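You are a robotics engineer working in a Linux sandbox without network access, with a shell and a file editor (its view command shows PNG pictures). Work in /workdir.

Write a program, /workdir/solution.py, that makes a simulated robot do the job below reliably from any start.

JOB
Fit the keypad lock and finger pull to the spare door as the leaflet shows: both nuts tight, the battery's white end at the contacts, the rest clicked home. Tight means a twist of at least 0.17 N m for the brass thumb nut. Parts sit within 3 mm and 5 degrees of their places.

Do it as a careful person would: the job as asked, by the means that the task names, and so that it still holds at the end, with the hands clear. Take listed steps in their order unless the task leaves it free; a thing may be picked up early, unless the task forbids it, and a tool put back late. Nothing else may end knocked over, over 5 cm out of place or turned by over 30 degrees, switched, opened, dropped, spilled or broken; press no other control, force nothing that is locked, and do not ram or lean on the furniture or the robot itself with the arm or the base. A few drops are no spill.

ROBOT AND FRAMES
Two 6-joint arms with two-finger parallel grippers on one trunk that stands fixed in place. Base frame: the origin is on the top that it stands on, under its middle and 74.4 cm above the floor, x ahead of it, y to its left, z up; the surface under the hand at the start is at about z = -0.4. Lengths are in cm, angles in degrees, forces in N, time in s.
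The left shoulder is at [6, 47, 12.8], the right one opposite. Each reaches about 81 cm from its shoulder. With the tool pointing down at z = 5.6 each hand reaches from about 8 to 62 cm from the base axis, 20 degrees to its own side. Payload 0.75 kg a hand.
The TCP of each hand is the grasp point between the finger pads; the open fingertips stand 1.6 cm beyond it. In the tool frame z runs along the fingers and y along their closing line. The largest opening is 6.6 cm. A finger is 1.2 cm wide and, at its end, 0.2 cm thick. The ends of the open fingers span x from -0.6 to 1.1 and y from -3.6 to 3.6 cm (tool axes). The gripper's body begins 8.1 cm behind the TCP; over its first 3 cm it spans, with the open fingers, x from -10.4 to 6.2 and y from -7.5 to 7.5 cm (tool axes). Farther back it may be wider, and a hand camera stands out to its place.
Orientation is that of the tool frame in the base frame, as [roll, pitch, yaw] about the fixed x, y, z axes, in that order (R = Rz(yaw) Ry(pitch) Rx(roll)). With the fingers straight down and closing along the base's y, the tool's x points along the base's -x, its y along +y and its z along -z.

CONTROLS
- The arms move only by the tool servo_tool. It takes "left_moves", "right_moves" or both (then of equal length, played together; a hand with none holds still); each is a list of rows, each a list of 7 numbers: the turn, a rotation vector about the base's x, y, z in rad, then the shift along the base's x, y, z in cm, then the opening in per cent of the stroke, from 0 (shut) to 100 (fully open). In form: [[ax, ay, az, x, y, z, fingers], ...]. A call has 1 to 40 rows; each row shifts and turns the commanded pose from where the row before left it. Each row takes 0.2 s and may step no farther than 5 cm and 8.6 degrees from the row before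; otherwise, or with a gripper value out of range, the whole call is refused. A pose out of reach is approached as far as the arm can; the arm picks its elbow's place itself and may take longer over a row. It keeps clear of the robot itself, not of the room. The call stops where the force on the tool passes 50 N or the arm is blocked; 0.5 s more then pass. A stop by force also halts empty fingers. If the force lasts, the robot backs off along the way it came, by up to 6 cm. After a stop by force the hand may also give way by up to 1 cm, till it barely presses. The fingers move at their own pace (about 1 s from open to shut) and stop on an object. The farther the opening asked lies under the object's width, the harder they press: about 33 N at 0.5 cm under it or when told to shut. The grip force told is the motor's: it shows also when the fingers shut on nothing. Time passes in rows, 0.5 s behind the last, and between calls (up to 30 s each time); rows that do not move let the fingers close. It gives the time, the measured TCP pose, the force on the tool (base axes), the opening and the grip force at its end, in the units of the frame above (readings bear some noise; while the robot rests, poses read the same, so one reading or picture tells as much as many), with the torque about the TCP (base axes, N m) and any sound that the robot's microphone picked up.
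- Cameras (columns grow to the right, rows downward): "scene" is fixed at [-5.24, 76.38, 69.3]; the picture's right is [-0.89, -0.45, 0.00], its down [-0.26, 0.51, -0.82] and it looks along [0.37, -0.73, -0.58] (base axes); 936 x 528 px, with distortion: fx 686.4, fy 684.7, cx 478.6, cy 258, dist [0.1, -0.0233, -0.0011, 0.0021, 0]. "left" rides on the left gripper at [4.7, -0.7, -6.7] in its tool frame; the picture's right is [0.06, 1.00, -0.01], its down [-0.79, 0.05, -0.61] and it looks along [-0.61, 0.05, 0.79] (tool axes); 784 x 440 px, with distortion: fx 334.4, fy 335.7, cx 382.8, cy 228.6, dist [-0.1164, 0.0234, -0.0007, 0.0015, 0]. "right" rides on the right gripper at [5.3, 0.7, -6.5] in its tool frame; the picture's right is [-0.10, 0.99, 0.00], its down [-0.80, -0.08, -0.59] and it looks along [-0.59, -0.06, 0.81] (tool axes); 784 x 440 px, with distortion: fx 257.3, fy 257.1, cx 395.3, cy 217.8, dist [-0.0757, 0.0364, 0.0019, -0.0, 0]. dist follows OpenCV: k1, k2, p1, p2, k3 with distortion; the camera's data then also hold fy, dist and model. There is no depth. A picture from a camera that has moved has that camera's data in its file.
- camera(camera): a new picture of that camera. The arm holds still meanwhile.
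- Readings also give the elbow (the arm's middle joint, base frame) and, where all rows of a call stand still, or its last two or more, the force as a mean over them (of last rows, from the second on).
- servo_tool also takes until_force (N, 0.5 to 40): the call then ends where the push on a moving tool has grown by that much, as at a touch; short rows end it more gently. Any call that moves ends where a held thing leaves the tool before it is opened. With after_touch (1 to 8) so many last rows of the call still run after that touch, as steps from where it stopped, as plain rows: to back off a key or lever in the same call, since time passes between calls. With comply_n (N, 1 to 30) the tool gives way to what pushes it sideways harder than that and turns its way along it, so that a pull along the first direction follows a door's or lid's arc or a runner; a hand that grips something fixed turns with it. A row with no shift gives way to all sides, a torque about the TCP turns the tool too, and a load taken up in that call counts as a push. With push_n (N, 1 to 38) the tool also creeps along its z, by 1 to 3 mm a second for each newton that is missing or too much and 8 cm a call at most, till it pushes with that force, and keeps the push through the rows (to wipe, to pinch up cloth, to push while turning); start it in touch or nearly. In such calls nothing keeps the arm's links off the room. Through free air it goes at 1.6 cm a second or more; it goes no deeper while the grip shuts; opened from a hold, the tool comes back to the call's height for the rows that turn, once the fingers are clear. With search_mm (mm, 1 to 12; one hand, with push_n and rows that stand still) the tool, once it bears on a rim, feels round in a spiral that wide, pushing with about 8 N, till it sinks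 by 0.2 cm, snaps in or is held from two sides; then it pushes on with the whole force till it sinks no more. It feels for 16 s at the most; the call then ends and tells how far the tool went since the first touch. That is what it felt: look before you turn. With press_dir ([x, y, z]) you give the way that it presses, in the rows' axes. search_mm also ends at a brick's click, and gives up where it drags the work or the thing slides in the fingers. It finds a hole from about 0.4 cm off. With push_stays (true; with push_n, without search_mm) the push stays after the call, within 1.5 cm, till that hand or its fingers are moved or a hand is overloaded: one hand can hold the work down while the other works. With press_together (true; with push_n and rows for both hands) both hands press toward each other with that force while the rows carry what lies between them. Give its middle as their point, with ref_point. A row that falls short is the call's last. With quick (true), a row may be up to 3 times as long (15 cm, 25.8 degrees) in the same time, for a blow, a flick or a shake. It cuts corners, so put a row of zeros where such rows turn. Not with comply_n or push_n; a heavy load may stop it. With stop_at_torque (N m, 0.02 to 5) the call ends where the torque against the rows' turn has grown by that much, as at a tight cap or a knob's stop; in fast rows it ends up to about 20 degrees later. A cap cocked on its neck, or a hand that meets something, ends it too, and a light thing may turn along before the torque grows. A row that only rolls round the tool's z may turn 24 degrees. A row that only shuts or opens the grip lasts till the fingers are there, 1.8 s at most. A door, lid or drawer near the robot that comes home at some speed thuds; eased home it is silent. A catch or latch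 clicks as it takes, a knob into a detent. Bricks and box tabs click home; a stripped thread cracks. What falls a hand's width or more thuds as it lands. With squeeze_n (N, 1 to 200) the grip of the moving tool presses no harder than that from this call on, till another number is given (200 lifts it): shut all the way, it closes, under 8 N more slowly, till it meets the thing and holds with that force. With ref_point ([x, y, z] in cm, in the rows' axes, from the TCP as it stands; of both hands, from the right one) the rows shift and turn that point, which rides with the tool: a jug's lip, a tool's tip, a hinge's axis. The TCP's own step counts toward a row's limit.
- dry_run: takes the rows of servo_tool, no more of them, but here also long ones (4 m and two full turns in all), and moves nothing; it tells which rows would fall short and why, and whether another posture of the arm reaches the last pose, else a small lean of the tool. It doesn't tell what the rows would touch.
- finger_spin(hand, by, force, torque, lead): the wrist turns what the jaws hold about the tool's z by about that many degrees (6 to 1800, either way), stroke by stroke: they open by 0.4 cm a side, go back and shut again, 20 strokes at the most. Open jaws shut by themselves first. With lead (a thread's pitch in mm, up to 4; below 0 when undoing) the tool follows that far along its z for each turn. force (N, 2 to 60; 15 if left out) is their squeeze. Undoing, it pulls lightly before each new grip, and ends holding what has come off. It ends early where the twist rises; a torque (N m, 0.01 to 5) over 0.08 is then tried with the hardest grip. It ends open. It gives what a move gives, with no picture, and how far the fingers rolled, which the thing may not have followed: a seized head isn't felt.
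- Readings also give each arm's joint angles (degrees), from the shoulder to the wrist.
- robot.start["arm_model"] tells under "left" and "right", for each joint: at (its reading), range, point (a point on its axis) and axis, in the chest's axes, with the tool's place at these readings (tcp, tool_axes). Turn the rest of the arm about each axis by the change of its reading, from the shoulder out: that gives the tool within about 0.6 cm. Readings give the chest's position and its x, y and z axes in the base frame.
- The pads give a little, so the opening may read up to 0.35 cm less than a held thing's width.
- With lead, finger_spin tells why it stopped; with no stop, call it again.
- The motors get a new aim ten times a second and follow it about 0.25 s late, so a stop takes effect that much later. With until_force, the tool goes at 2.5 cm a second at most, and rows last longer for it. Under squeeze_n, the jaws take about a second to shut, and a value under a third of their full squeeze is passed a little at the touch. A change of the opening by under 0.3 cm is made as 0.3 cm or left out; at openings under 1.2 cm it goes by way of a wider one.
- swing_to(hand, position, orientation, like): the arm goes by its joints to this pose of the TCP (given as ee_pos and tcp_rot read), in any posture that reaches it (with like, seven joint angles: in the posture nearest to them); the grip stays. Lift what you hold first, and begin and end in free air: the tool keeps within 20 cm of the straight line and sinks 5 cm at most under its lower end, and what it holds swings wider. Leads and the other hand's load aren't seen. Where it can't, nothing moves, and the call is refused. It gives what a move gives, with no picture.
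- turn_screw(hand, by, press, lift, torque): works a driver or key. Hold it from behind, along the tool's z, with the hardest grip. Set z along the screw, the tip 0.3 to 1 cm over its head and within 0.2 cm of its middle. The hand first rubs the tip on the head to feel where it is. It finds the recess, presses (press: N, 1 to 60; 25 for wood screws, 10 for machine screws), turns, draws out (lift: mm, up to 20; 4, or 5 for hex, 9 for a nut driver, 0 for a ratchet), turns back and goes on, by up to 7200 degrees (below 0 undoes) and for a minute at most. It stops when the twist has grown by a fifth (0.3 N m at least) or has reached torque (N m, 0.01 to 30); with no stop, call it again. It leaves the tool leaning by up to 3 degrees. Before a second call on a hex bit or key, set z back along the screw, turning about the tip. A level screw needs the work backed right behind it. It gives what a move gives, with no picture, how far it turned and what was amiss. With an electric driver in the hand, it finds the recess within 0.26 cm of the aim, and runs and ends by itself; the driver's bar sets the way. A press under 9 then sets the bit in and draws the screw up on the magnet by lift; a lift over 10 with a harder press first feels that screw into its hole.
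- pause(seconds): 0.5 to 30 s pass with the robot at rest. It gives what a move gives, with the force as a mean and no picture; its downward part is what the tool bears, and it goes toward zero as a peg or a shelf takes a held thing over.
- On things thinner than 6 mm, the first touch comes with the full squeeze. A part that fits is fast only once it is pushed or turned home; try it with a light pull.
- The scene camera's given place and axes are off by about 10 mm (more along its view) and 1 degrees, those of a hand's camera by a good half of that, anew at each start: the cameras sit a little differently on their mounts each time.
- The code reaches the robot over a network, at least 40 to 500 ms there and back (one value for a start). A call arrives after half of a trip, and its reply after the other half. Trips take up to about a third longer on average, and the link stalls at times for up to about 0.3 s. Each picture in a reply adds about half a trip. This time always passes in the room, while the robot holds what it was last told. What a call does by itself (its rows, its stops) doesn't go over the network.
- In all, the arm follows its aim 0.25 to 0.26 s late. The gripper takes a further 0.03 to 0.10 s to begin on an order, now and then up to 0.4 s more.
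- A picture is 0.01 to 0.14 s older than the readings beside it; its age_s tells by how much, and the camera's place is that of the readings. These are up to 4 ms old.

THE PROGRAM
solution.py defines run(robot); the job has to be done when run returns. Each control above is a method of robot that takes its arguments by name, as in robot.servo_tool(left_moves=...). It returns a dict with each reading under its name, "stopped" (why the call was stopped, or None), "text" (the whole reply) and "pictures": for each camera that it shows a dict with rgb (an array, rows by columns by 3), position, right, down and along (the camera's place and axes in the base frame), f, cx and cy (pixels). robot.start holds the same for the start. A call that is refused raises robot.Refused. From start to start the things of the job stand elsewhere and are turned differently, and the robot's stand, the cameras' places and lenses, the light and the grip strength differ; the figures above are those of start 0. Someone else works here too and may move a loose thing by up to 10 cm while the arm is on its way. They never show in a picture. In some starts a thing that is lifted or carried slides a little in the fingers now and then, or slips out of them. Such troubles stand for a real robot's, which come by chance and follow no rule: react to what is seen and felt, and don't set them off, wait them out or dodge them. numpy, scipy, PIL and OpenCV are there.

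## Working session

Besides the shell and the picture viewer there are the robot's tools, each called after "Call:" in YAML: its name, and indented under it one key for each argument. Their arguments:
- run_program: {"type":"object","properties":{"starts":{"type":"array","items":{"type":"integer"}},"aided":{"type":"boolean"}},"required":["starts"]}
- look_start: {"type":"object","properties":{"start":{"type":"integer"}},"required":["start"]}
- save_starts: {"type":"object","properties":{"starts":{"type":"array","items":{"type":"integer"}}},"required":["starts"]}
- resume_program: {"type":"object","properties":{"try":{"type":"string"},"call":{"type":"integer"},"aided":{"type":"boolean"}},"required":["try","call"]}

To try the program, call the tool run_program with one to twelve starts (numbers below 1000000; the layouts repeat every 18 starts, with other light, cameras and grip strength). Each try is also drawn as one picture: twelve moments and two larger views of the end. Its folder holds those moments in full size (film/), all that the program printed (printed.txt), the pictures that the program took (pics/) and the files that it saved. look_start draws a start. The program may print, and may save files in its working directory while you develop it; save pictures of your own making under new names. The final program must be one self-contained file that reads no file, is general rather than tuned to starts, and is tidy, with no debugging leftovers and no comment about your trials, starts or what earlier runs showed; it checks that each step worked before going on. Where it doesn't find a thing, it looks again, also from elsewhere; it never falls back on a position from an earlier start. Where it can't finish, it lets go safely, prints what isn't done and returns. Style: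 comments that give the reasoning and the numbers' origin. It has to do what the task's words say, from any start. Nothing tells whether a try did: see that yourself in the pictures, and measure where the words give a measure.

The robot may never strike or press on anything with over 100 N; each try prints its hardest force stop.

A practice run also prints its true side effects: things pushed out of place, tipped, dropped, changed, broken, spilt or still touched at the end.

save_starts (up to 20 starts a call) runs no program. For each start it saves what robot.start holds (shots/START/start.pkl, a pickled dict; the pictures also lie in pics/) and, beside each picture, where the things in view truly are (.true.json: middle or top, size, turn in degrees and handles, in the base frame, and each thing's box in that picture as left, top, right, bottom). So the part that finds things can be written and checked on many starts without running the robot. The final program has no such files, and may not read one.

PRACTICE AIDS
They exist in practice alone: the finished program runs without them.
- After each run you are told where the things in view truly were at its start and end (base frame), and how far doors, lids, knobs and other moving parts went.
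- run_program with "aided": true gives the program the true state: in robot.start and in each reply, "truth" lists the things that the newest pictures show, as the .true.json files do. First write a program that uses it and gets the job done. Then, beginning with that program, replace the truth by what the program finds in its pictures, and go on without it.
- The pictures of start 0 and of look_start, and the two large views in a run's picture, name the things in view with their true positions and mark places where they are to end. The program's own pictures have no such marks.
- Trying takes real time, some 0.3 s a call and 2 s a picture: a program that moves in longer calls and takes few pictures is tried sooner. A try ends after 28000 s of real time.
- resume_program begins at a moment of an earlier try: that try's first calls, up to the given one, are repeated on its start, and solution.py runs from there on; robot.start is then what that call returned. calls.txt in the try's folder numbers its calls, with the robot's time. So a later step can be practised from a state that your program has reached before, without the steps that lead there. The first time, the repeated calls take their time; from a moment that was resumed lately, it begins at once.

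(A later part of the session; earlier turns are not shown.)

```bash
cd /workdir; cat src/h_job.py
```

```text
# ------------------------------------------------------------------------------------------
# The job, in the leaflet's order.
# ------------------------------------------------------------------------------------------


class Seat(NamedTuple):
    """Where a part goes. Heights are those of the part above its final place."""
    parent: Spot
    local: np.ndarray  # the part's final pose on the parent
    mouth: float  # the height at which a part that is off to one side is stopped
    clear: float  # the height from which it is free to move sideways
    rest: float = 0  # the height down to which the fingers can bring it
    thumb: tuple = None  # if it clicks home: a point on it where a fingertip may press

    @property
    def pose(self):
        return self.parent.pose @ self.local


PLAY = 0.08  # about half of what the lead-ins of the kit's parts take up
# The aims of successive tries, round where the seat is seen.
NUDGES = 0.13 * np.array([(0, 0), (0, 0), (1, 0), (-1, 0), (0, 1), (0, -1),
                          (0, 0), (2, 0), (-2, 0), (0, 2), (0, -2)])
PUSHES = (10, 17, 24, 30, 35, 40)  # N; a catch takes 32 at most, and the arm stops at 50
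SWING = 38 * DEG  # to each side; farther round, a finger meets the spindle or the contacts
TIGHT = 0.17  # N m, as the job asks


class Job(Hands):
    def __init__(self, robot):
        super().__init__(robot)
        self.stand_home = None  # where the key's stand belongs, while it is away from there
        self.tried = []  # the tool's poses in the grasps since a part was last left on its seat
        self.shortfalls = 0  # how many times in a row an arm has not got over a part on the door
        self.turns = 0  # by how many the fingers have wound the present nut on

    def attempt(self, step, *arguments):
        """Does a step, and after a setback backs off and does it anew."""
        for tries in range(12):
            try:
                return step(*arguments)
            except Setback as setback:
                why = str(setback)
                print(f"Trying again: {why}.")
                LOG("  !!", why)  # dev
                self.back_off(keep=tries % 2 == 0)
        raise Impasse(why)

    def back_off(self, keep=False):
        """Lifts both hands clear. A part that is not to be kept in hand is set down on the door."""
        for arm in self.arms.values():
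            try:
                arm.relax()
                if not arm.held and arm.width > arm.opening + 0.2:
                    self.let_go(arm)
                arm.rise(min(arm.tool[2, 3] + 4, self.world.bench.pose[2, 3] + 18), 0.5)
                if arm.held and not keep:
                    self.put(arm, *self.relay(arm))
            except Setback as why:
                print(f"While backing off, {why}.")
                LOG("  !!! backing off", why)  # dev

    def choose(self, spot, goals):
        """The spot, arm and grasp to take a thing with, and whether they bring it to a goal."""
        room, choices = Room(self.world, [spot] + self.mates(spot.shape)), []
        in_stand = spot.shape is KEY and tilt_of(spot.pose) < 20 * DEG
        for arm, grasp in product(self.arms.values(), grasps(spot.shape, spot.pose)):
            cost = grasp_cost(room, arm.hand, spot.shape, spot.pose, grasp)
            if cost < np.inf:
                there = min(strain(arm.hand, at(z=4) @ T @ grasp.tool) for T in goals)
                direct = grasp.fits and there < np.inf
                detour = 20 if spot.parent is self.world.door else 7
                cost += there + grasp.cost if direct else detour
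                tool = spot.pose @ grasp.tool
                cost += 3 * sum(miss(T, [1] * 3, 10 * DEG, tool) < 1 for T in self.tried)  # to vary it
                if direct or not in_stand:
                    choices.append((cost, arm, grasp, direct))
        for _, arm, grasp, direct in sorted(choices, key=lambda choice: choice[0])[:60]:
            slide = self.slide_for(arm, spot, grasp)
            if slide is not None and arm.can_reach(spot.pose @ grasp.tool):
                return spot, arm, grasp, direct
        if not in_stand:
            self.lose(spot, "cannot be got from where it lies")
        # The key cannot stand by itself, so it changes hands together with its stand.
        return *self.choose(self.locate(STAND), [self.world.door.pose @ at(-12)])[:3], False

    def slide_for(self, arm, spot, grasp):
        """The way out from under the door; if need be, one that nudges other parts of the kit."""
        if spot.parent is self.world.door or spot.shape is KEY and tilt_of(spot.pose) < 1:
            return []
        for nudged in ([], self.loose(NUT, KNOB, BATTERY), self.loose(NUT, KNOB, BATTERY, COVER, PLATE)):
            room = Room(self.world, [spot] + self.mates(spot.shape) + nudged)
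            slide = way_out(room, arm.hand, spot.shape, spot.pose, grasp)
            if slide is not None:
                return slide
        return None

    def relay(self, arm, most=80 * DEG):
        """A free place for the held thing, at best on the door where both arms reach: (parent, pose)."""
        world, room, choices = self.world, Room(self.world), []
        lying = righted(arm.held, arm.grip, most)
        points = place(lying, shape_points(arm.held))
        around = np.vstack([points + np.c_[unit(points[:, :2]), np.full(len(points), 0.8)],
                            np.c_[disc(7), np.full(24, 0.8)],
                            off_floor(place(lying @ inv(arm.grip), hand_points(arm.width)) - 2 * UP, 0)])
        places = [(world.door, x, y) for x in (-14, -12, -10) for y in range(-16, 10, 2)]
        places += [(world.door, x, -10) for x in (-6, -3, 0)]
        places += [(world.bench, x, y * SIDE[arm.hand]) for x in (30, 35, 40) for y in range(24, 48, 4)]
        for (parent, x, y), turn in product(places, range(0, 360, 30)):
            local = at(x, y, 0, turn * DEG)
            T = parent.pose @ local @ lying
            cost = strain(arm.hand, at(z=3) @ T @ inv(arm.grip))
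            cost += max(norm(T[:2, 3] - shoulder[:2]) for shoulder in SHOULDER.values()) / 2
            cost += 2 * T[0, 2] * (T[2, 2] < 0.5)  # a fallen thing's foot should point away
            if cost < np.inf and place(local, points)[:, 0].min() > -16.5 + 2.5 * (T[2, 2] < 0.99):
                cost += 200 * max(0, 0.3 - room.gap(place(parent.pose @ local, around)))
                choices.append((cost, parent, T))
        return min(choices, key=lambda choice: choice[0])[1:] if choices else self.relay(arm, 0.9 * most)

    def fetch(self, shape, goals):
        """Ends with the thing lifted, in a hand that can bring it to one of these poses."""
        for arm in self.arms.values():
            if arm.held is shape and arm.fits:
                return arm
            if arm.held:
                self.put(arm, *self.relay(arm))
        for slack in range(3, 27, 3):  # it grows, or two views could each speak for the other's grasp
            spot, arm, grasp, arm.fits = self.choose(self.locate(shape), goals)
            LOG(" fetch", spot.shape.name, arm.hand, arm.fits, spot.pose[:3, 3], TW(grasp.tool @ DOWN))  # dev
            if self.pick_up(arm, spot, grasp, slack):
                if arm.fits:
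                    return arm
                self.put(arm, *self.relay(arm))
        raise Setback(f"the {shape.name} could not be brought within reach")

    def pick_up(self, arm, spot, grasp, slack):
        """Lifts a thing. False if it turns out to lie otherwise, or was only dragged clear.

        After the closer look, the grasp may cost more than was reckoned by up to slack.
        """
        world, shape, was = self.world, spot.shape, spot.pose
        self.make_way_for(arm)
        arm.opening = STROKE
        view = self.lookout(arm, was @ grasp.tool, 7 + 0.65 * radius_of(shape))
        spot = self.spot_again(view, spot)
        room = Room(world, [spot] + self.mates(shape))
        slide = self.slide_for(arm, spot, grasp)
        if (miss(was, [1.5] * 3, 15 * DEG, spot.pose) > 1 or slide is None
                or grasp_cost(room, arm.hand, shape, spot.pose, grasp)
                > grasp_cost(room, arm.hand, shape, was, grasp) + slack):
            return False
        self.tried.append(spot.pose @ grasp.tool)
        self.take(arm, spot, grasp)
        if shape is STAND and self.stand_home is None:
            self.stand_home = spot.level
        if slide and not self.draw_out(arm, spot, grasp, slide):
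            return False
        arm.rise(arm.tool[2, 3] + 2, 0.5)
        return True

    def draw_out(self, arm, spot, grasp, slide):
        """Slides a thing over the bench. It is let go again if it sticks, or is only dragged."""
        start = arm.tool
        arm.send([arm.reading] + [forward(arm.hand, arm.joints(move @ start))[0] for move in slide])
        for twist in (6, -12, 6):  # the pull fills the gap under the door and may be wedged there
            rest = (slide[-1] @ start - arm.tool)[:3, 3]
            if grasp.width and norm(rest) > 1.2 and norm(arm.force) < 28:
                arm.turn(UP * twist * DEG, 0.6 * unit(rest))
                LOG("   worked", rest, arm.force)  # dev
        LOG("   slid", len(slide) / 2, TW(inv(slide[-1] @ start) @ arm.tool), arm.force)  # dev
        gone, planned = (norm((end - start)[:3, 3]) for end in (arm.tool, slide[-1] @ start))
        if grasp.width and gone > planned - 1.2:
            return True
        dragged = arm.tool @ inv(start) @ spot.level
        lying = at(*dragged[:2, 3], spot.level[2, 3], yaw_of(dragged)) @ spot.tilt
        self.note(spot.shape, spot.parent, lying)
        arm.relax()
        self.let_go(arm, grasp.opening - arm.width)
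        return False

    def fit(self, shape, seat):
        """Brings a part to its seat, presses it home if it clicks, and sees that it sits there."""
        LOG("==", shape.name)  # dev
        last = self.world.lost.get(shape)
        if self.tried and last is not None and norm((last - seat.pose)[:2, 3]) < 5:
            # The part may have dropped into its seat, or the seat has pulled it from the fingers.
            del self.world.lost[shape]
            with suppress(Setback):
                return self.secure(self.nearer_arm(last[:3, 3]), shape, seat)
        turns = np.arange(0, 359, shape.period / DEG) if shape.period else (0, 180, -25, 25, 155, 205)
        seats = [seat._replace(local=seat.local @ at(yaw=turn * DEG)) for turn in turns]
        arm = self.fetch(shape, [each.pose for each in seats])
        seat = min(seats, key=lambda each: strain(arm.hand, at(z=4) @ each.pose @ inv(arm.grip))
                   + 3 * abs(each.local[0, 1]))
        self.world.clicked = False
        self.lower_into(arm, seat)
        if seat.thumb and not seat.rest:
            self.push_home(arm, arm.grip[:3, 3])
        arm.relax()
        self.let_go(arm)
        return self.secure(arm, shape, seat)

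    def secure(self, arm, shape, seat):
        """Checks a part that was left on its seat; if it has yet to click, a fingertip presses it."""
        world, self.tried = self.world, []
        for presses_left in (3, 2, 1, 0):
            spot = self.inspect(arm, shape, seat)
            if world.clicked or not seat.thumb:
                world.clicked = False
                return spot
            if not presses_left:
                self.lose(self.fitted.pop(), "does not click home")
            arm = self.attempt(self.press_on, spot.pose @ at(*seat.thumb))
            world.remove(self.fitted.pop())

    def lower_into(self, arm, seat):
        """Lowers the held part lightly, time and again, until it passes the mouth of its seat."""
        def offset():
            return (inv(seat.pose) @ arm.tool @ arm.grip)[:3, 3]

        def peck(aim):
            hover = seat.pose @ at(*aim, seat.clear + 0.45)
            turn = np.minimum(2 * DEG, np.array([1, 0.15, PLAY]) / radius_of(arm.held))

            def miss_of(tool):
                return miss(hover, [PLAY, PLAY, 0.3], turn, tool @ arm.grip)

            for _ in range(3):
                arm.settle(hover @ inv(arm.grip), miss_of, 4)
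                self.look(arm)
                if miss_of(arm.tool) < 1.4:
                    break
            above = offset()
            LOG("   above", aim, TW(inv(seat.pose) @ arm.tool @ arm.grip), arm.force)  # dev
            arm.sink(above[2] - seat.mouth, seat.mouth - seat.rest + 0.1)
            strays.append(np.clip(offset() - above, -0.15, 0.15)[:2])
            self.look(arm)
            if deep < offset()[2] < seat.mouth - 0.15:  # it has started in, and the fit is tight
                arm.press(arm.grip[:3, 3], [[0, 0, -force] for force in (12, 15, 18, 18, 18)])
                self.look(arm)
            LOG("   down", TW(inv(seat.pose) @ arm.tool @ arm.grip), arm.force, TRUTH(arm.held, arm.tool @ arm.grip))  # dev

        def lift():
            arm.relax()
            arm.shift([0, 0, seat.clear + 1.2 - offset()[2]], 0.3)

        self.travel(arm, at(z=seat.clear + 2.5) @ seat.pose @ inv(arm.grip))
        self.look(arm)
        # Going down, the hand strays about 0.7 mm from its shoulder; each try tells how far here.
        strays = [-0.07 * unit(place(inv(seat.pose), SHOULDER[arm.hand])[:2])]
        deep = seat.rest + 0.3 * (seat.mouth - seat.rest) + 0.15 * bool(seat.thumb)
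        for tries, nudge in enumerate(NUDGES):
            if tries % 4 == 1 and radius_of(arm.held) < 3:
                # A small part's distance from the camera is seen poorly. Set down beside the mouth,
                # it is at a known height, and so at a known place on its line of sight.
                peck([0, 0.7])
                sight = (arm.tool @ (arm.grip - self.world.mounts[arm.hand]))[:3, 3]
                error = sight / sight[2] * np.clip(seat.mouth - offset()[2], -0.4, 0.4)
                mend = at(*error @ arm.tool[:3, :3])
                arm.grip, arm.first_grip = mend @ arm.grip, mend @ arm.first_grip
                deep = seat.mouth - 0.24
                LOG("   gauge", error)  # dev
                lift()
            peck(nudge - np.mean(strays, axis=0))
            if self.world.clicked or offset()[2] < deep and norm(offset()[:2]) < 0.45:
                return
            lift()
        raise Setback(f"the {arm.held.name} does not go into its seat")

    def push_home(self, arm, point):
        """Presses ever harder on this point of the tool, until the catch is heard."""
        for force in PUSHES:
            if (self.world.clicked or norm(arm.force) > 41
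                    or arm.press(point, [[0, 0, 4 - force]] + [[0, 0, -force]] * 4)):
                break
        LOG("   pushed", arm.force, self.world.clicked)  # dev

    def reach_onto(self, T, opening, swing=0):
        """Brings a hand's fingertips down to T, leaning outward only as far as its reach asks."""
        # A sagging arm has less length than the model, and settling needs a little to spare;
        # after each failure it is more by what two degrees of lean give.
        choices, spare = [], 0.5 + 0.7 * self.shortfalls
        for arm, turn, lean in product(self.arms.values(), (0, np.pi), range(0, 15, 2)):
            axis = unit(np.cross(T[:3, 3] - SHOULDER[arm.hand], UP))
            tool = (pose(rot(axis * lean * DEG) @ T[:3, :3], T[:3, 3]) @ at(yaw=turn) @ DOWN
                    @ at(-PAD_X, 0, -TIP))
            cost = max(strain(arm.hand, tool @ at(z=-2.2, yaw=side * swing)) for side in (-1, 1))
            farther = at(*spare * np.cross(UP, axis)) @ tool @ at(z=-2.2)
            cost += lean + 100 * (self.world.joints(arm.hand, farther) is None)
            choices.append((cost, arm, tool))
        _, arm, tool = min(choices, key=lambda choice: choice[0])
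        self.shortfalls += 1
        self.make_way_for(arm)
        arm.set_fingers(opening)
        self.travel(arm, tool @ at(z=-4))
        hover = tool @ at(z=-2.2)
        arm.settle(hover, partial(miss, hover, [0.2, 0.15, 0.4], 2 * DEG), 5)
        self.shortfalls = 0
        arm.shift(tool[:3, 2] * (inv(arm.tool) @ tool)[2, 3], 0.35)
        return arm, tool

    def press_on(self, T):
        arm, _ = self.reach_onto(at(z=-0.2) @ T, 0)
        self.push_home(arm, [TIP_X, 0, TIP])
        arm.relax()
        arm.rise(arm.tool[2, 3] + 4, 0.5)
        return arm

    def views_onto(self, arm, spot):
        """Pictures of a part on its seat from two sides."""
        self.make_way_for(arm)
        tool = at(*spot.pose[:2, 3], spot.pose[2, 3] + spot.shape.face, yaw_of(arm.tool @ DOWN)) @ DOWN
        arm.opening = STROKE
        return [self.lookout(arm, tool @ at(yaw=turn * DEG * SIDE[arm.hand]), distance)
                for distance, turn in ((7, 0), (10, 45))]

    def inspect(self, arm, shape, seat):
        """Measures a part on its seat. One that does not sit there is sought anew."""
        world = self.world
        expected = seat.pose @ at(z=seat.rest if shape is NUT else 0)
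        spot = world.add(shape, seat.parent, expected, (0.1, 0.1, 0.2, 0.03))
        self.fitted.append(spot)
        share = max(world.sight(view, spot).share for view in self.views_onto(arm, spot))
        LOG("  seated", shape.name, share, spot.value - spot.guess, TRUTH(shape, spot.pose))  # dev
        if not world.clicked and (share < 0.6 or norm((spot.value - spot.guess)[:3]) > 0.5):
            self.lose(self.fitted.pop())
        return spot

    def fasten(self, seat):
        """Puts a nut on its stud, unless it is still there from the try before, and tightens it."""
        if norm((self.fitted[-1].pose - seat.pose)[:2, 3]) > 1:
            self.attempt(self.fit, NUT, seat)
            self.turns = 0
        self.tighten(self.fitted[-1])

    def tighten(self, nut):
        """Runs a nut down in short strokes with a light grip, then draws it tight with a hard one."""
        opening = 4.2  # a finger that brushed the nut on the way back would undo the stroke
        tips = nut.parent.pose @ at(*nut.value[:2], Plate.TOP + 0.7)
        sag = at(z=-0.25)  # it comes with the first turn, and must not bring the tips onto the plate
        arm, tool = self.reach_onto(inv(sag) @ tips, opening, SWING)
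        tool = sag @ tool
        axis = arm.reading[:3, 2]  # one for all strokes, or the aim would come to lean

        def turn_to(angle, shift, **options):
            arm.turn(axis * (angle - yaw_of(inv(tool) @ arm.tool)), shift, **options)

        frictions, back, bearing, stiff, tight = [], SWING, 0, False, False
        for stroke in range(60):
            # The joints creep with every stroke, so the way back also brings the hand into line.
            drift = place(tool, [PAD_X, 0, 0]) - place(arm.tool, [PAD_X / 2, 0, 0])
            turn_to(-back / 4 if stiff else -back, 0.25 * drift * (abs(drift) > 0.1) - bearing * axis)
            frictions.append(abs(arm.twist))
            arm.set_fingers(0, squeeze_n=200 if stiff else 16)
            bearing = 0
            if abs(arm.width - 2.4) > 0.3:  # a finger has caught on the spindle or the contacts
                back -= 7 * DEG
            elif stiff:
                stiff, tight = False, self.draw_tight(arm, axis, np.median(frictions))
            else:
                # Until the thread has taken, a sideways push would make the nut ride up and off.
                bearing, start = 0.4 * (self.turns < 0.5), arm.tool
                turn_to(SWING, bearing * axis, stop_at_torque=0.5)
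                self.turns += yaw_of(inv(start) @ arm.tool) / (2 * np.pi)
                # The thread takes some six turns. What resists much earlier is a caught finger,
                # and later the pads may be slipping unfelt.
                stiff = self.turns > (5.2 if arm.twist > np.median(frictions) + 0.08 else 6.7)
                stiff &= (tool - arm.tool)[2, 3] < 0.3  # fingertips on the plate would feign a torque
            if stroke % 12 == 0 or stiff: LOG("   stroke", stroke, self.turns, TW(inv(tool) @ arm.tool), arm.force, arm.width, arm.twist)  # dev
            arm.set_fingers(opening, squeeze_n=200)
            if tight or back < 0:
                break
        self.let_go(arm, 0)
        if not tight:
            self.check_on_stud(arm, nut)
            raise Setback("the thumb nut did not come tight")

    def check_on_stud(self, arm, nut):
        """Looks for the nut at any height of the thread. If it has fallen off, it is sought anew."""
        doubt = [DEG] * 3 + [0.12] * 3
        shares = [self.world.fit([view], NUT, at(z=-drop) @ nut.pose, doubt, own=nut).share
                  for view in self.views_onto(arm, nut) for drop in (0, 0.25, 0.5)]
        LOG("   on stud", np.array(shares), TRUTH(NUT, nut.pose))  # dev
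        if max(shares) < 0.6:  # a bare stud gives about 0.3, a nut on it 0.9
            self.lose(self.fitted.pop(), "has come off its stud")

    def draw_tight(self, arm, axis, friction):
        """Keeps the wrist wound up against the nut. True if that takes the torque that is asked.

        The pads creep, so part of the twist is gone by the time that it is read: each step winds
        up by as much as has proved needed to keep one and a half times the torque.
        """
        twists, wind = [0] * 6, TIGHT
        for step in range(40):
            arm.turn(axis * wind * 100 / STIFFNESS[5])
            twists.append(arm.twist - friction)
            wind = np.clip(wind + 0.4 * (1.5 * TIGHT - twists[-1]), 0.02, 0.6)
            lasting = np.mean(twists[-6:])
            if lasting > TIGHT + 0.035 or step > 12 and lasting < 0.1:  # tight, or still turning
                break
        LOG("   twist", np.array(twists[6:]), friction, wind)  # dev
        return lasting > TIGHT + 0.035  # over twice the noise of that mean

    def return_stand(self):
        if self.stand_home is not None:
            LOG("== return stand")  # dev
            self.put(self.fetch(STAND, [self.stand_home]), self.world.bench, self.stand_home)
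            self.stand_home = None

    def assemble(self):
        """Does the leaflet's steps, and yields after each."""
        self.attempt(self.survey)
        for shape in KIT:  # nothing is begun while a part is missing
            self.attempt(self.locate, shape)
        door = self.world.door
        fit = partial(self.attempt, self.fit)
        # The fingertips meet the door before the pull is down, so it is pressed in afterwards.
        yield fit(PULL, Seat(door, at(z=-1.55), 1.55, 1.55, 0.6, thumb=(0, 0, 0.45)))
        plate = fit(PLATE, Seat(door, at(0, Door.LOCK_Y), Door.STUD_TOP, Door.STUD_TOP))
        yield plate
        for x in (-Door.STUD_X, Door.STUD_X):
            # A nut drops over the stud's plain tip and rests on the thread, 0.6 cm up.
            yield self.attempt(self.fasten, Seat(plate, at(x, 0, Plate.TOP), 1.2, 1.2, 0.6))
        yield fit(BATTERY, Seat(plate, at(Plate.FRAME_X, 0, Plate.TOP), 0.6, 0.7, thumb=(0, 0, 1.75)))
        yield fit(COVER, Seat(plate, at(z=0.3), 0.7, 1.5, thumb=(-1, 0, Cover.TOP)))
        knob = fit(KNOB, Seat(plate, at(Plate.SPINDLE_X, 0, 3.35), 1.05, 1.05, thumb=(0, 0.6, 2.5)))
        yield knob
        yield fit(KEY, Seat(knob, at(z=1.45), 1.05, 1.2, thumb=(0, 0, 3.85)))
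        yield self.attempt(self.return_stand)


STEPS = ("finger pull", "lock plate", "near nut", "far nut", "battery", "keypad cover", "knob", "key",
         "key stand back in its place")


def run(robot):
    job, done = Job(robot), 0
    try:
        for _ in job.assemble():
            done += 1
    except (Impasse, robot.Refused) as why:
        print(f"Stopping: {why}.")
        LOG("  !!!! stop", why)  # dev
    try:
        job.back_off()
        for arm in job.arms.values():
            job.park(arm)
    except (Setback, Impasse, robot.Refused) as why:
        print(f"The hands could not be parked: {why}.")
    undone = ", ".join(STEPS[done:])
    print(f"Not done: {undone}." if undone else "The lock and the pull are fitted.")
```

```bash
cd /workdir; cat src/f_plan.py
```

```text
# ------------------------------------------------------------------------------------------
# Planning: where there is room for the hand, and how a thing can be taken.
# ------------------------------------------------------------------------------------------

# The robot's own mast and the feet of its arms, in the base frame.
ROBOT_SOLIDS = [(disc(12.5, sides=12), -2, 6), (disc(9, sides=12), 6, 12), (disc(4.5, sides=12), 12, 90)]
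ROBOT_SOLIDS += [solid for y in (47, -47) for solid in (
    (disc(20.5, 6, y, 8), -2, 1.5), (rect(20, 20.5, -4, y), -2, 1.5),
    (disc(14, 6, y, 12), 0, 18), (rect(16, 12, -8, y), 0, 9))]
# The workplace: walls stand a little beyond its far and right ends, and a hand that goes behind
# the mast gets caught there.
NEAR_END, FAR_END, RIGHT_END = -3, 72, -61
# One finger's cross-sections (z, least x, greatest x, thickness), and the corners of the body.
FINGER_SECTIONS = np.array([[-8, -3.3, 2.5, 4.2], [-4, -2.2, 2.0, 3.3], [-2.4, -1.6, 1.65, 2.1],
                            [-0.9, -1.1, 1.35, 1.3], [TIP, -0.4, 0.95, 0.25]])
BODY_POINTS = np.array([[x, side * y, z] for side in (1, -1) for z in (-8.1, -11, -15)
                        for x, y in ((-10.4, 0), (-10.4, 3), (-7, 4), (-3.5, 5), (-3.5, 7.5), (0, 7.5),
                                     (3.5, 7.5), (5, 5), (6.5, 2.5), (6.5, 0))] + [[6.5, 0, -5]])


@lru_cache
def hand_points(opening):
    z = np.r_[np.arange(TIP, -3, -0.4), np.arange(-3.5, -8, -1)]
    low, high, thick = (np.interp(z, FINGER_SECTIONS[:, 0], column) for column in FINGER_SECTIONS.T[1:])
    fingers = [np.c_[x, side * (opening / 2 + y), z] for side in (1, -1)
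               for x in (low, (low + high) / 2, high) for y in (thick, thick / 4)]
    return np.vstack(fingers + [BODY_POINTS])


class Room:
    """All that stands in the way, as convex bodies in the base frame."""

    def __init__(self, world, ignore=()):
        groups = [(np.eye(4), ROBOT_SOLIDS), (world.bench.pose, [(rect(300, 300), -50, 0)])]
        groups += [(spot.pose, spot.shape.solids) for spot in world.present if spot not in ignore]
        planes, self.firsts, self.door = [], [], world.door
        for T, solids in groups:
            for polygon, low, high in solids:
                normals = walls(polygon)[1]
                sides = np.c_[normals, 0 * normals[:, 0], -(polygon * normals).sum(1)]
                self.firsts.append(len(planes))
                planes += list(np.vstack([sides, [0, 0, 1, -high], [0, 0, -1, low]]) @ inv(T))
        self.planes = np.array(planes)

    def gap(self, points):
        """No more than the least distance from the points to any body; below 0 inside one."""
        beyond = self.planes[:, :3] @ points.T + self.planes[:, 3:]
        return np.maximum.reduceat(beyond, self.firsts).min()

    def trespass(self, points):
        """How far the points reach toward the walls, or where the leaflet may lean behind the door."""
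        x, y, z = place(inv(self.door.pose), points).T
        leaflet = np.minimum(x - 20 - 0.55 * z, 33 - abs(y - 15)).max()
        return max(0, leaflet, points[:, 0].max() - FAR_END, RIGHT_END - points[:, 1].min())


class Grasp(NamedTuple):
    tool: np.ndarray  # the tool's pose in the thing's frame
    width: float  # the thing's width there
    opening: float  # of the fingers as they come down
    fits: bool  # whether the thing can be fitted in this grasp, or only moved
    cost: float


# Where a thing may be held: x, y, its width there, the fingertips' height, the tool's turns, and
# a cost. From MOVE_ONLY on, the hold will not do to fit the thing. At a width of nought the shut
# fingertips bear on its top, or in a hole, and drag it.
ACROSS, ALONG, SQUARE, ROUND = (0, 180), (90, 270), (0, 90, 180, 270), tuple(range(0, 360, 15))
MOVE_ONLY = 3
FALLEN = 50 * DEG  # from this tilt on, these holds cannot be had
HOLDS = {
    PULL: [(0, 0, 3.2, 1.1, ACROSS, 0)] + [(0, y, 0.68, 1.0, ACROSS, 3) for y in (-1.24, 1.24)]
          + [(x, 0, 3.2, 0.9, ACROSS, 3 + abs(x) / 2) for x in (-2, 2, -4, 4)]
          + [(x, 0, 0, 1.0, ROUND[::2], 16) for x in (-3.2, 3.2)],
    PLATE: [(Plate.SPINDLE_X, 0, 0.69, 2.4, turns, cost) for turns, cost in ((ALONG, 0), (ACROSS, 1))]
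           + [(x, 0, 5.6, 0.1, ACROSS, 4 + abs(x) / 2) for x in (0, -4, 4, -7, 7)],
    NUT: [(0, 0, 2.5, 0.45, ROUND, 0), (0, 0, 2.5, 0.9, ROUND, 4), (0, 0, 0, 0.95, ROUND[::3], 13)],
    BATTERY: [(-0.2, 0, 2.6, 0.7, ACROSS, 0), (-0.2, 0, 4.6, 0.4, ALONG, 4)]
             + [(x, 0, 2.6, 0.4, ACROSS, 3 + abs(x)) for x in (-1.1, 0.7, -1.8, 1.5)]
             + [(x, 0, 0, 1.3, ROUND[::3], 18 + abs(x)) for x in (-0.2, -1.6, 1.3)],
    COVER: [(0, 0, 5.6, 1.2, ACROSS, 0), (Plate.SPINDLE_X, 0, 0, 2.3, ROUND[::3], 13)]
           + [(x, 0, 5.6, 1.2, ACROSS, 5 + abs(x) / 3) for x in (-3, 3, -7, 7)],
    KNOB: [(0, 0, 3.2, 0.9, ROUND[1::2], 0), (0, 0, 3.2, 1.7, ROUND[1::2], 4),
           (0, 0, 0, 2.05, ROUND[::3], 25)],
    KEY: [(0, 0, 2.4, 2.1, ALONG, 0)],
    STAND: [(0, 0, 4.4, 0.4, SQUARE, 0)],
}
PAD_X, TIP_X = 0.15, 0.35  # the middles of the pads and of their tips lie a little off the tool's axis


def holding(x, y, tips, turn, lean):
    """The tool's pose for a hold. It leans about a point 0.6 cm up the pads."""
    tilt = pose(rot([0, -lean * DEG, 0]), 0) @ DOWN @ at(-PAD_X, 0, 0.6 - TIP)
    lowest = place(tilt, [[-0.15, 0, TIP], [0.9, 0, TIP]])[:, 2].min()
    return at(x, y, tips - lowest, turn * DEG) @ tilt


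@lru_cache
def upright_grasps(shape):
    """Leaning the tool lengthens its reach and clears edges; a narrow opening gets into corners."""
    most = 12 if shape is KEY else 24  # the lean with which a part can still be pressed home
    return [Grasp(holding(x, y, tips, turn, lean) @ at(0 if width else PAD_X - TIP_X), width,
                  min(width + spare, STROKE) if width else 0,
                  cost < MOVE_ONLY and abs(lean) <= most, cost + abs(lean) / 5 + narrow**2)
            for x, y, width, tips, turns, cost in HOLDS[shape] for turn in turns
            for lean in (0, 12, -12, 24, -24, 36) for narrow, spare in enumerate((1.6, 0.9, 0.5))
            if width or narrow == 0 <= lean]


def grasps(shape, T):
    """The grasps of a thing at T.

    One that has fallen over is taken at a slant toward its foot: the hand then turns it up by
    leaning the other way. A plain hold from above only serves to move it where there is room.
    """
    if tilt_of(T) < FALLEN:
        return upright_grasps(shape)
    foot = -T[:2, 2] if tilt_of(T) < 135 * DEG else T[:2, 1]
    turns = (0,) if tilt_of(T) < 135 * DEG else ALONG if radius_of(shape) > 4 else SQUARE
    points = shape_points(shape)
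    if shape in (KEY, PLATE):  # by the bow, and by the plate proper
        points = points[(points[:, 2] >= 1.5) == (shape is KEY)]
    out = []
    for frame in (at(yaw=np.arctan2(foot[1], foot[0]) + turn * DEG) for turn in turns):
        body = place(inv(frame) @ T, points)
        size = np.ptp(body, axis=0)
        x, y, z = body.min(0) + size / 2
        if size[1] < STROKE - 0.5:
            width, tips = size[1], z - min(0.8, size[2] / 2 + 0.1)
            ways = ((0, 40, 0), (0, 33, 2), (180, -33, 2), (0, 0, 12), (180, 0, 12))
        else:
            width, tips, ways = size[0], z + size[2] / 2 - 1.5, ((90, 0, 0), (270, 0, 0))
        out += [Grasp(inv(T) @ frame @ holding(x, y, tips, turn, lean), width,
                      min(width + spare, STROKE), shape is KEY and lean != 0, cost + (spare < 1))
                for turn, lean, cost in ways for spare in (1.6, 0.8) if width < STROKE]
    # Out of a corner it is dragged by shut fingertips, aimed 0.45 cm under its top so that they bear.
    drags = [(holding(x, y, z + size[2] / 2 - 0.45, turn, lean) @ at(PAD_X - TIP_X), 30 + lean / 5)
             for turn in ROUND[::3] for lean in (0, 24)]
    return out + [Grasp(inv(T) @ frame @ tool, 0, 0, False, cost) for tool, cost in drags]


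def righted(shape, grip, most):
    """How a held thing can be set down: as nearly upright as the hand's body and this turn allow."""
    hanging = DOWN @ grip
    axis = unit(np.cross(hanging[:3, 2], UP))
    for turn in np.linspace(min(tilt_of(hanging), most), 0, 20):
        lying = resting(shape, rot(axis * turn) @ hanging[:3, :3])
        if place(lying @ inv(grip), BODY_POINTS)[:, 2].min() > 1:
            break
    return lying


def strain(hand, tool):
    """How awkward a pose is for an arm; infinite where there is no room for a run-up to it."""
    q = inverse(hand, tool)
    spare = np.array([5, 8, 16, 60, 125, 8]) * DEG  # also keeps elbow and wrist from stretching
    if q is None or any(q < JOINT_LOW + spare) or any(q > JOINT_HIGH - 6 * DEG):
        return np.inf
    links = np.linspace(SHOULDER[hand], place(tool, [0, 0, -HAND]), 12)
    if norm(links[:, :2]).min() < 13 or tool[0, 3] < NEAR_END:  # the arm would brush the mast
        return np.inf
    return (q[5] / 2)**2 + q[3]**2 + max(0, 40 - q[2] / DEG) / 8


def off_floor(points, floor):
    """The points, with those near the surface raised, so that it does not count as in the way."""
    return np.c_[points[:, :2], np.maximum(points[:, 2], floor + 0.75)]


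def grasp_cost(room, hand, shape, T, grasp):
    """The cost of this grasp on a thing at T; infinite without reach or room for it."""
    tool = T @ grasp.tool
    cost = grasp.cost + max(strain(hand, tool), strain(hand, tool @ at(z=-3)))
    if cost == np.inf:
        return cost
    fingers = off_floor(place(tool, hand_points(grasp.opening)), underside(shape, T))
    gap = min(room.gap(fingers), room.gap(place(tool, BODY_POINTS)) - 0.7)
    cost += 2 * room.trespass(fingers) + 20 * max(0, 1.2 - length_left(hand, tool @ at(z=-3)))
    # As a last resort a finger's sloping back may slide down an edge: the joints give that much.
    return cost + 6 * max(0, 0.7 - gap) + 40 * max(0, 0.15 - gap) if gap > -0.35 else np.inf


def way_out(room, hand, shape, T, grasp):
    """The moves by which a thing has to slide before it can be lifted; None if it cannot."""
    points, floor = place(T, shape_points(shape)), underside(shape, T)
    grown = points + np.c_[unit(points[:, :2] - T[:2, 3]) * 0.3, 0 * points[:, 0]]
    column = np.vstack([grown + lift * UP for lift in (1.1, 2, 3)])
    if room.gap(column) > 0.2 and grasp.width:
        return []

    def moved(heading, turn, distance):
        shift = T[:2, 3] + distance * np.array([np.cos(heading * DEG), np.sin(heading * DEG)])
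        return at(*shift, 0, turn * distance * DEG) @ at(*-T[:2, 3])

    def can_lift(move, cost):
        return grasp.width or any(grasp_cost(room, hand, shape, move @ T, other) < cost
                                  for other in grasps(shape, T) if other.width and other.cost < cost)

    # The spindle and the contacts may rest against the door's edge, and the pull fills the gap
    # under it: so only what is lower than that gap, or well higher, has to keep clear.
    sliding = off_floor(np.vstack([points[abs(points[:, 2] - floor - 2.1) > 0.26],
                                   place(T @ grasp.tool, hand_points(grasp.width))]), floor)
    least = min(room.gap(sliding) - 0.03, 0.25)
    for turns in [(0,), (3, -3, 6, -6)][:2 if grasp.width else 1]:  # degrees for each cm
        ways = list(product(ROUND, turns))
        for distance in range(1, 16):
            moves = {way: moved(*way, distance) for way in ways}
            ways = [way for way, move in moves.items() if room.gap(place(move, sliding)) > least
                    and strain(hand, move @ T @ grasp.tool) < np.inf]
            gaps = [(room.gap(place(moves[way], column)), way) for way in ways]
            for gap, way in sorted(gaps, reverse=True):
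                if gap > 0.7 and can_lift(moves[way], 2 + 2 * distance):
                    return [moved(*way, part) for part in np.arange(0.5, distance + 0.6, 0.5)]
    return None
```

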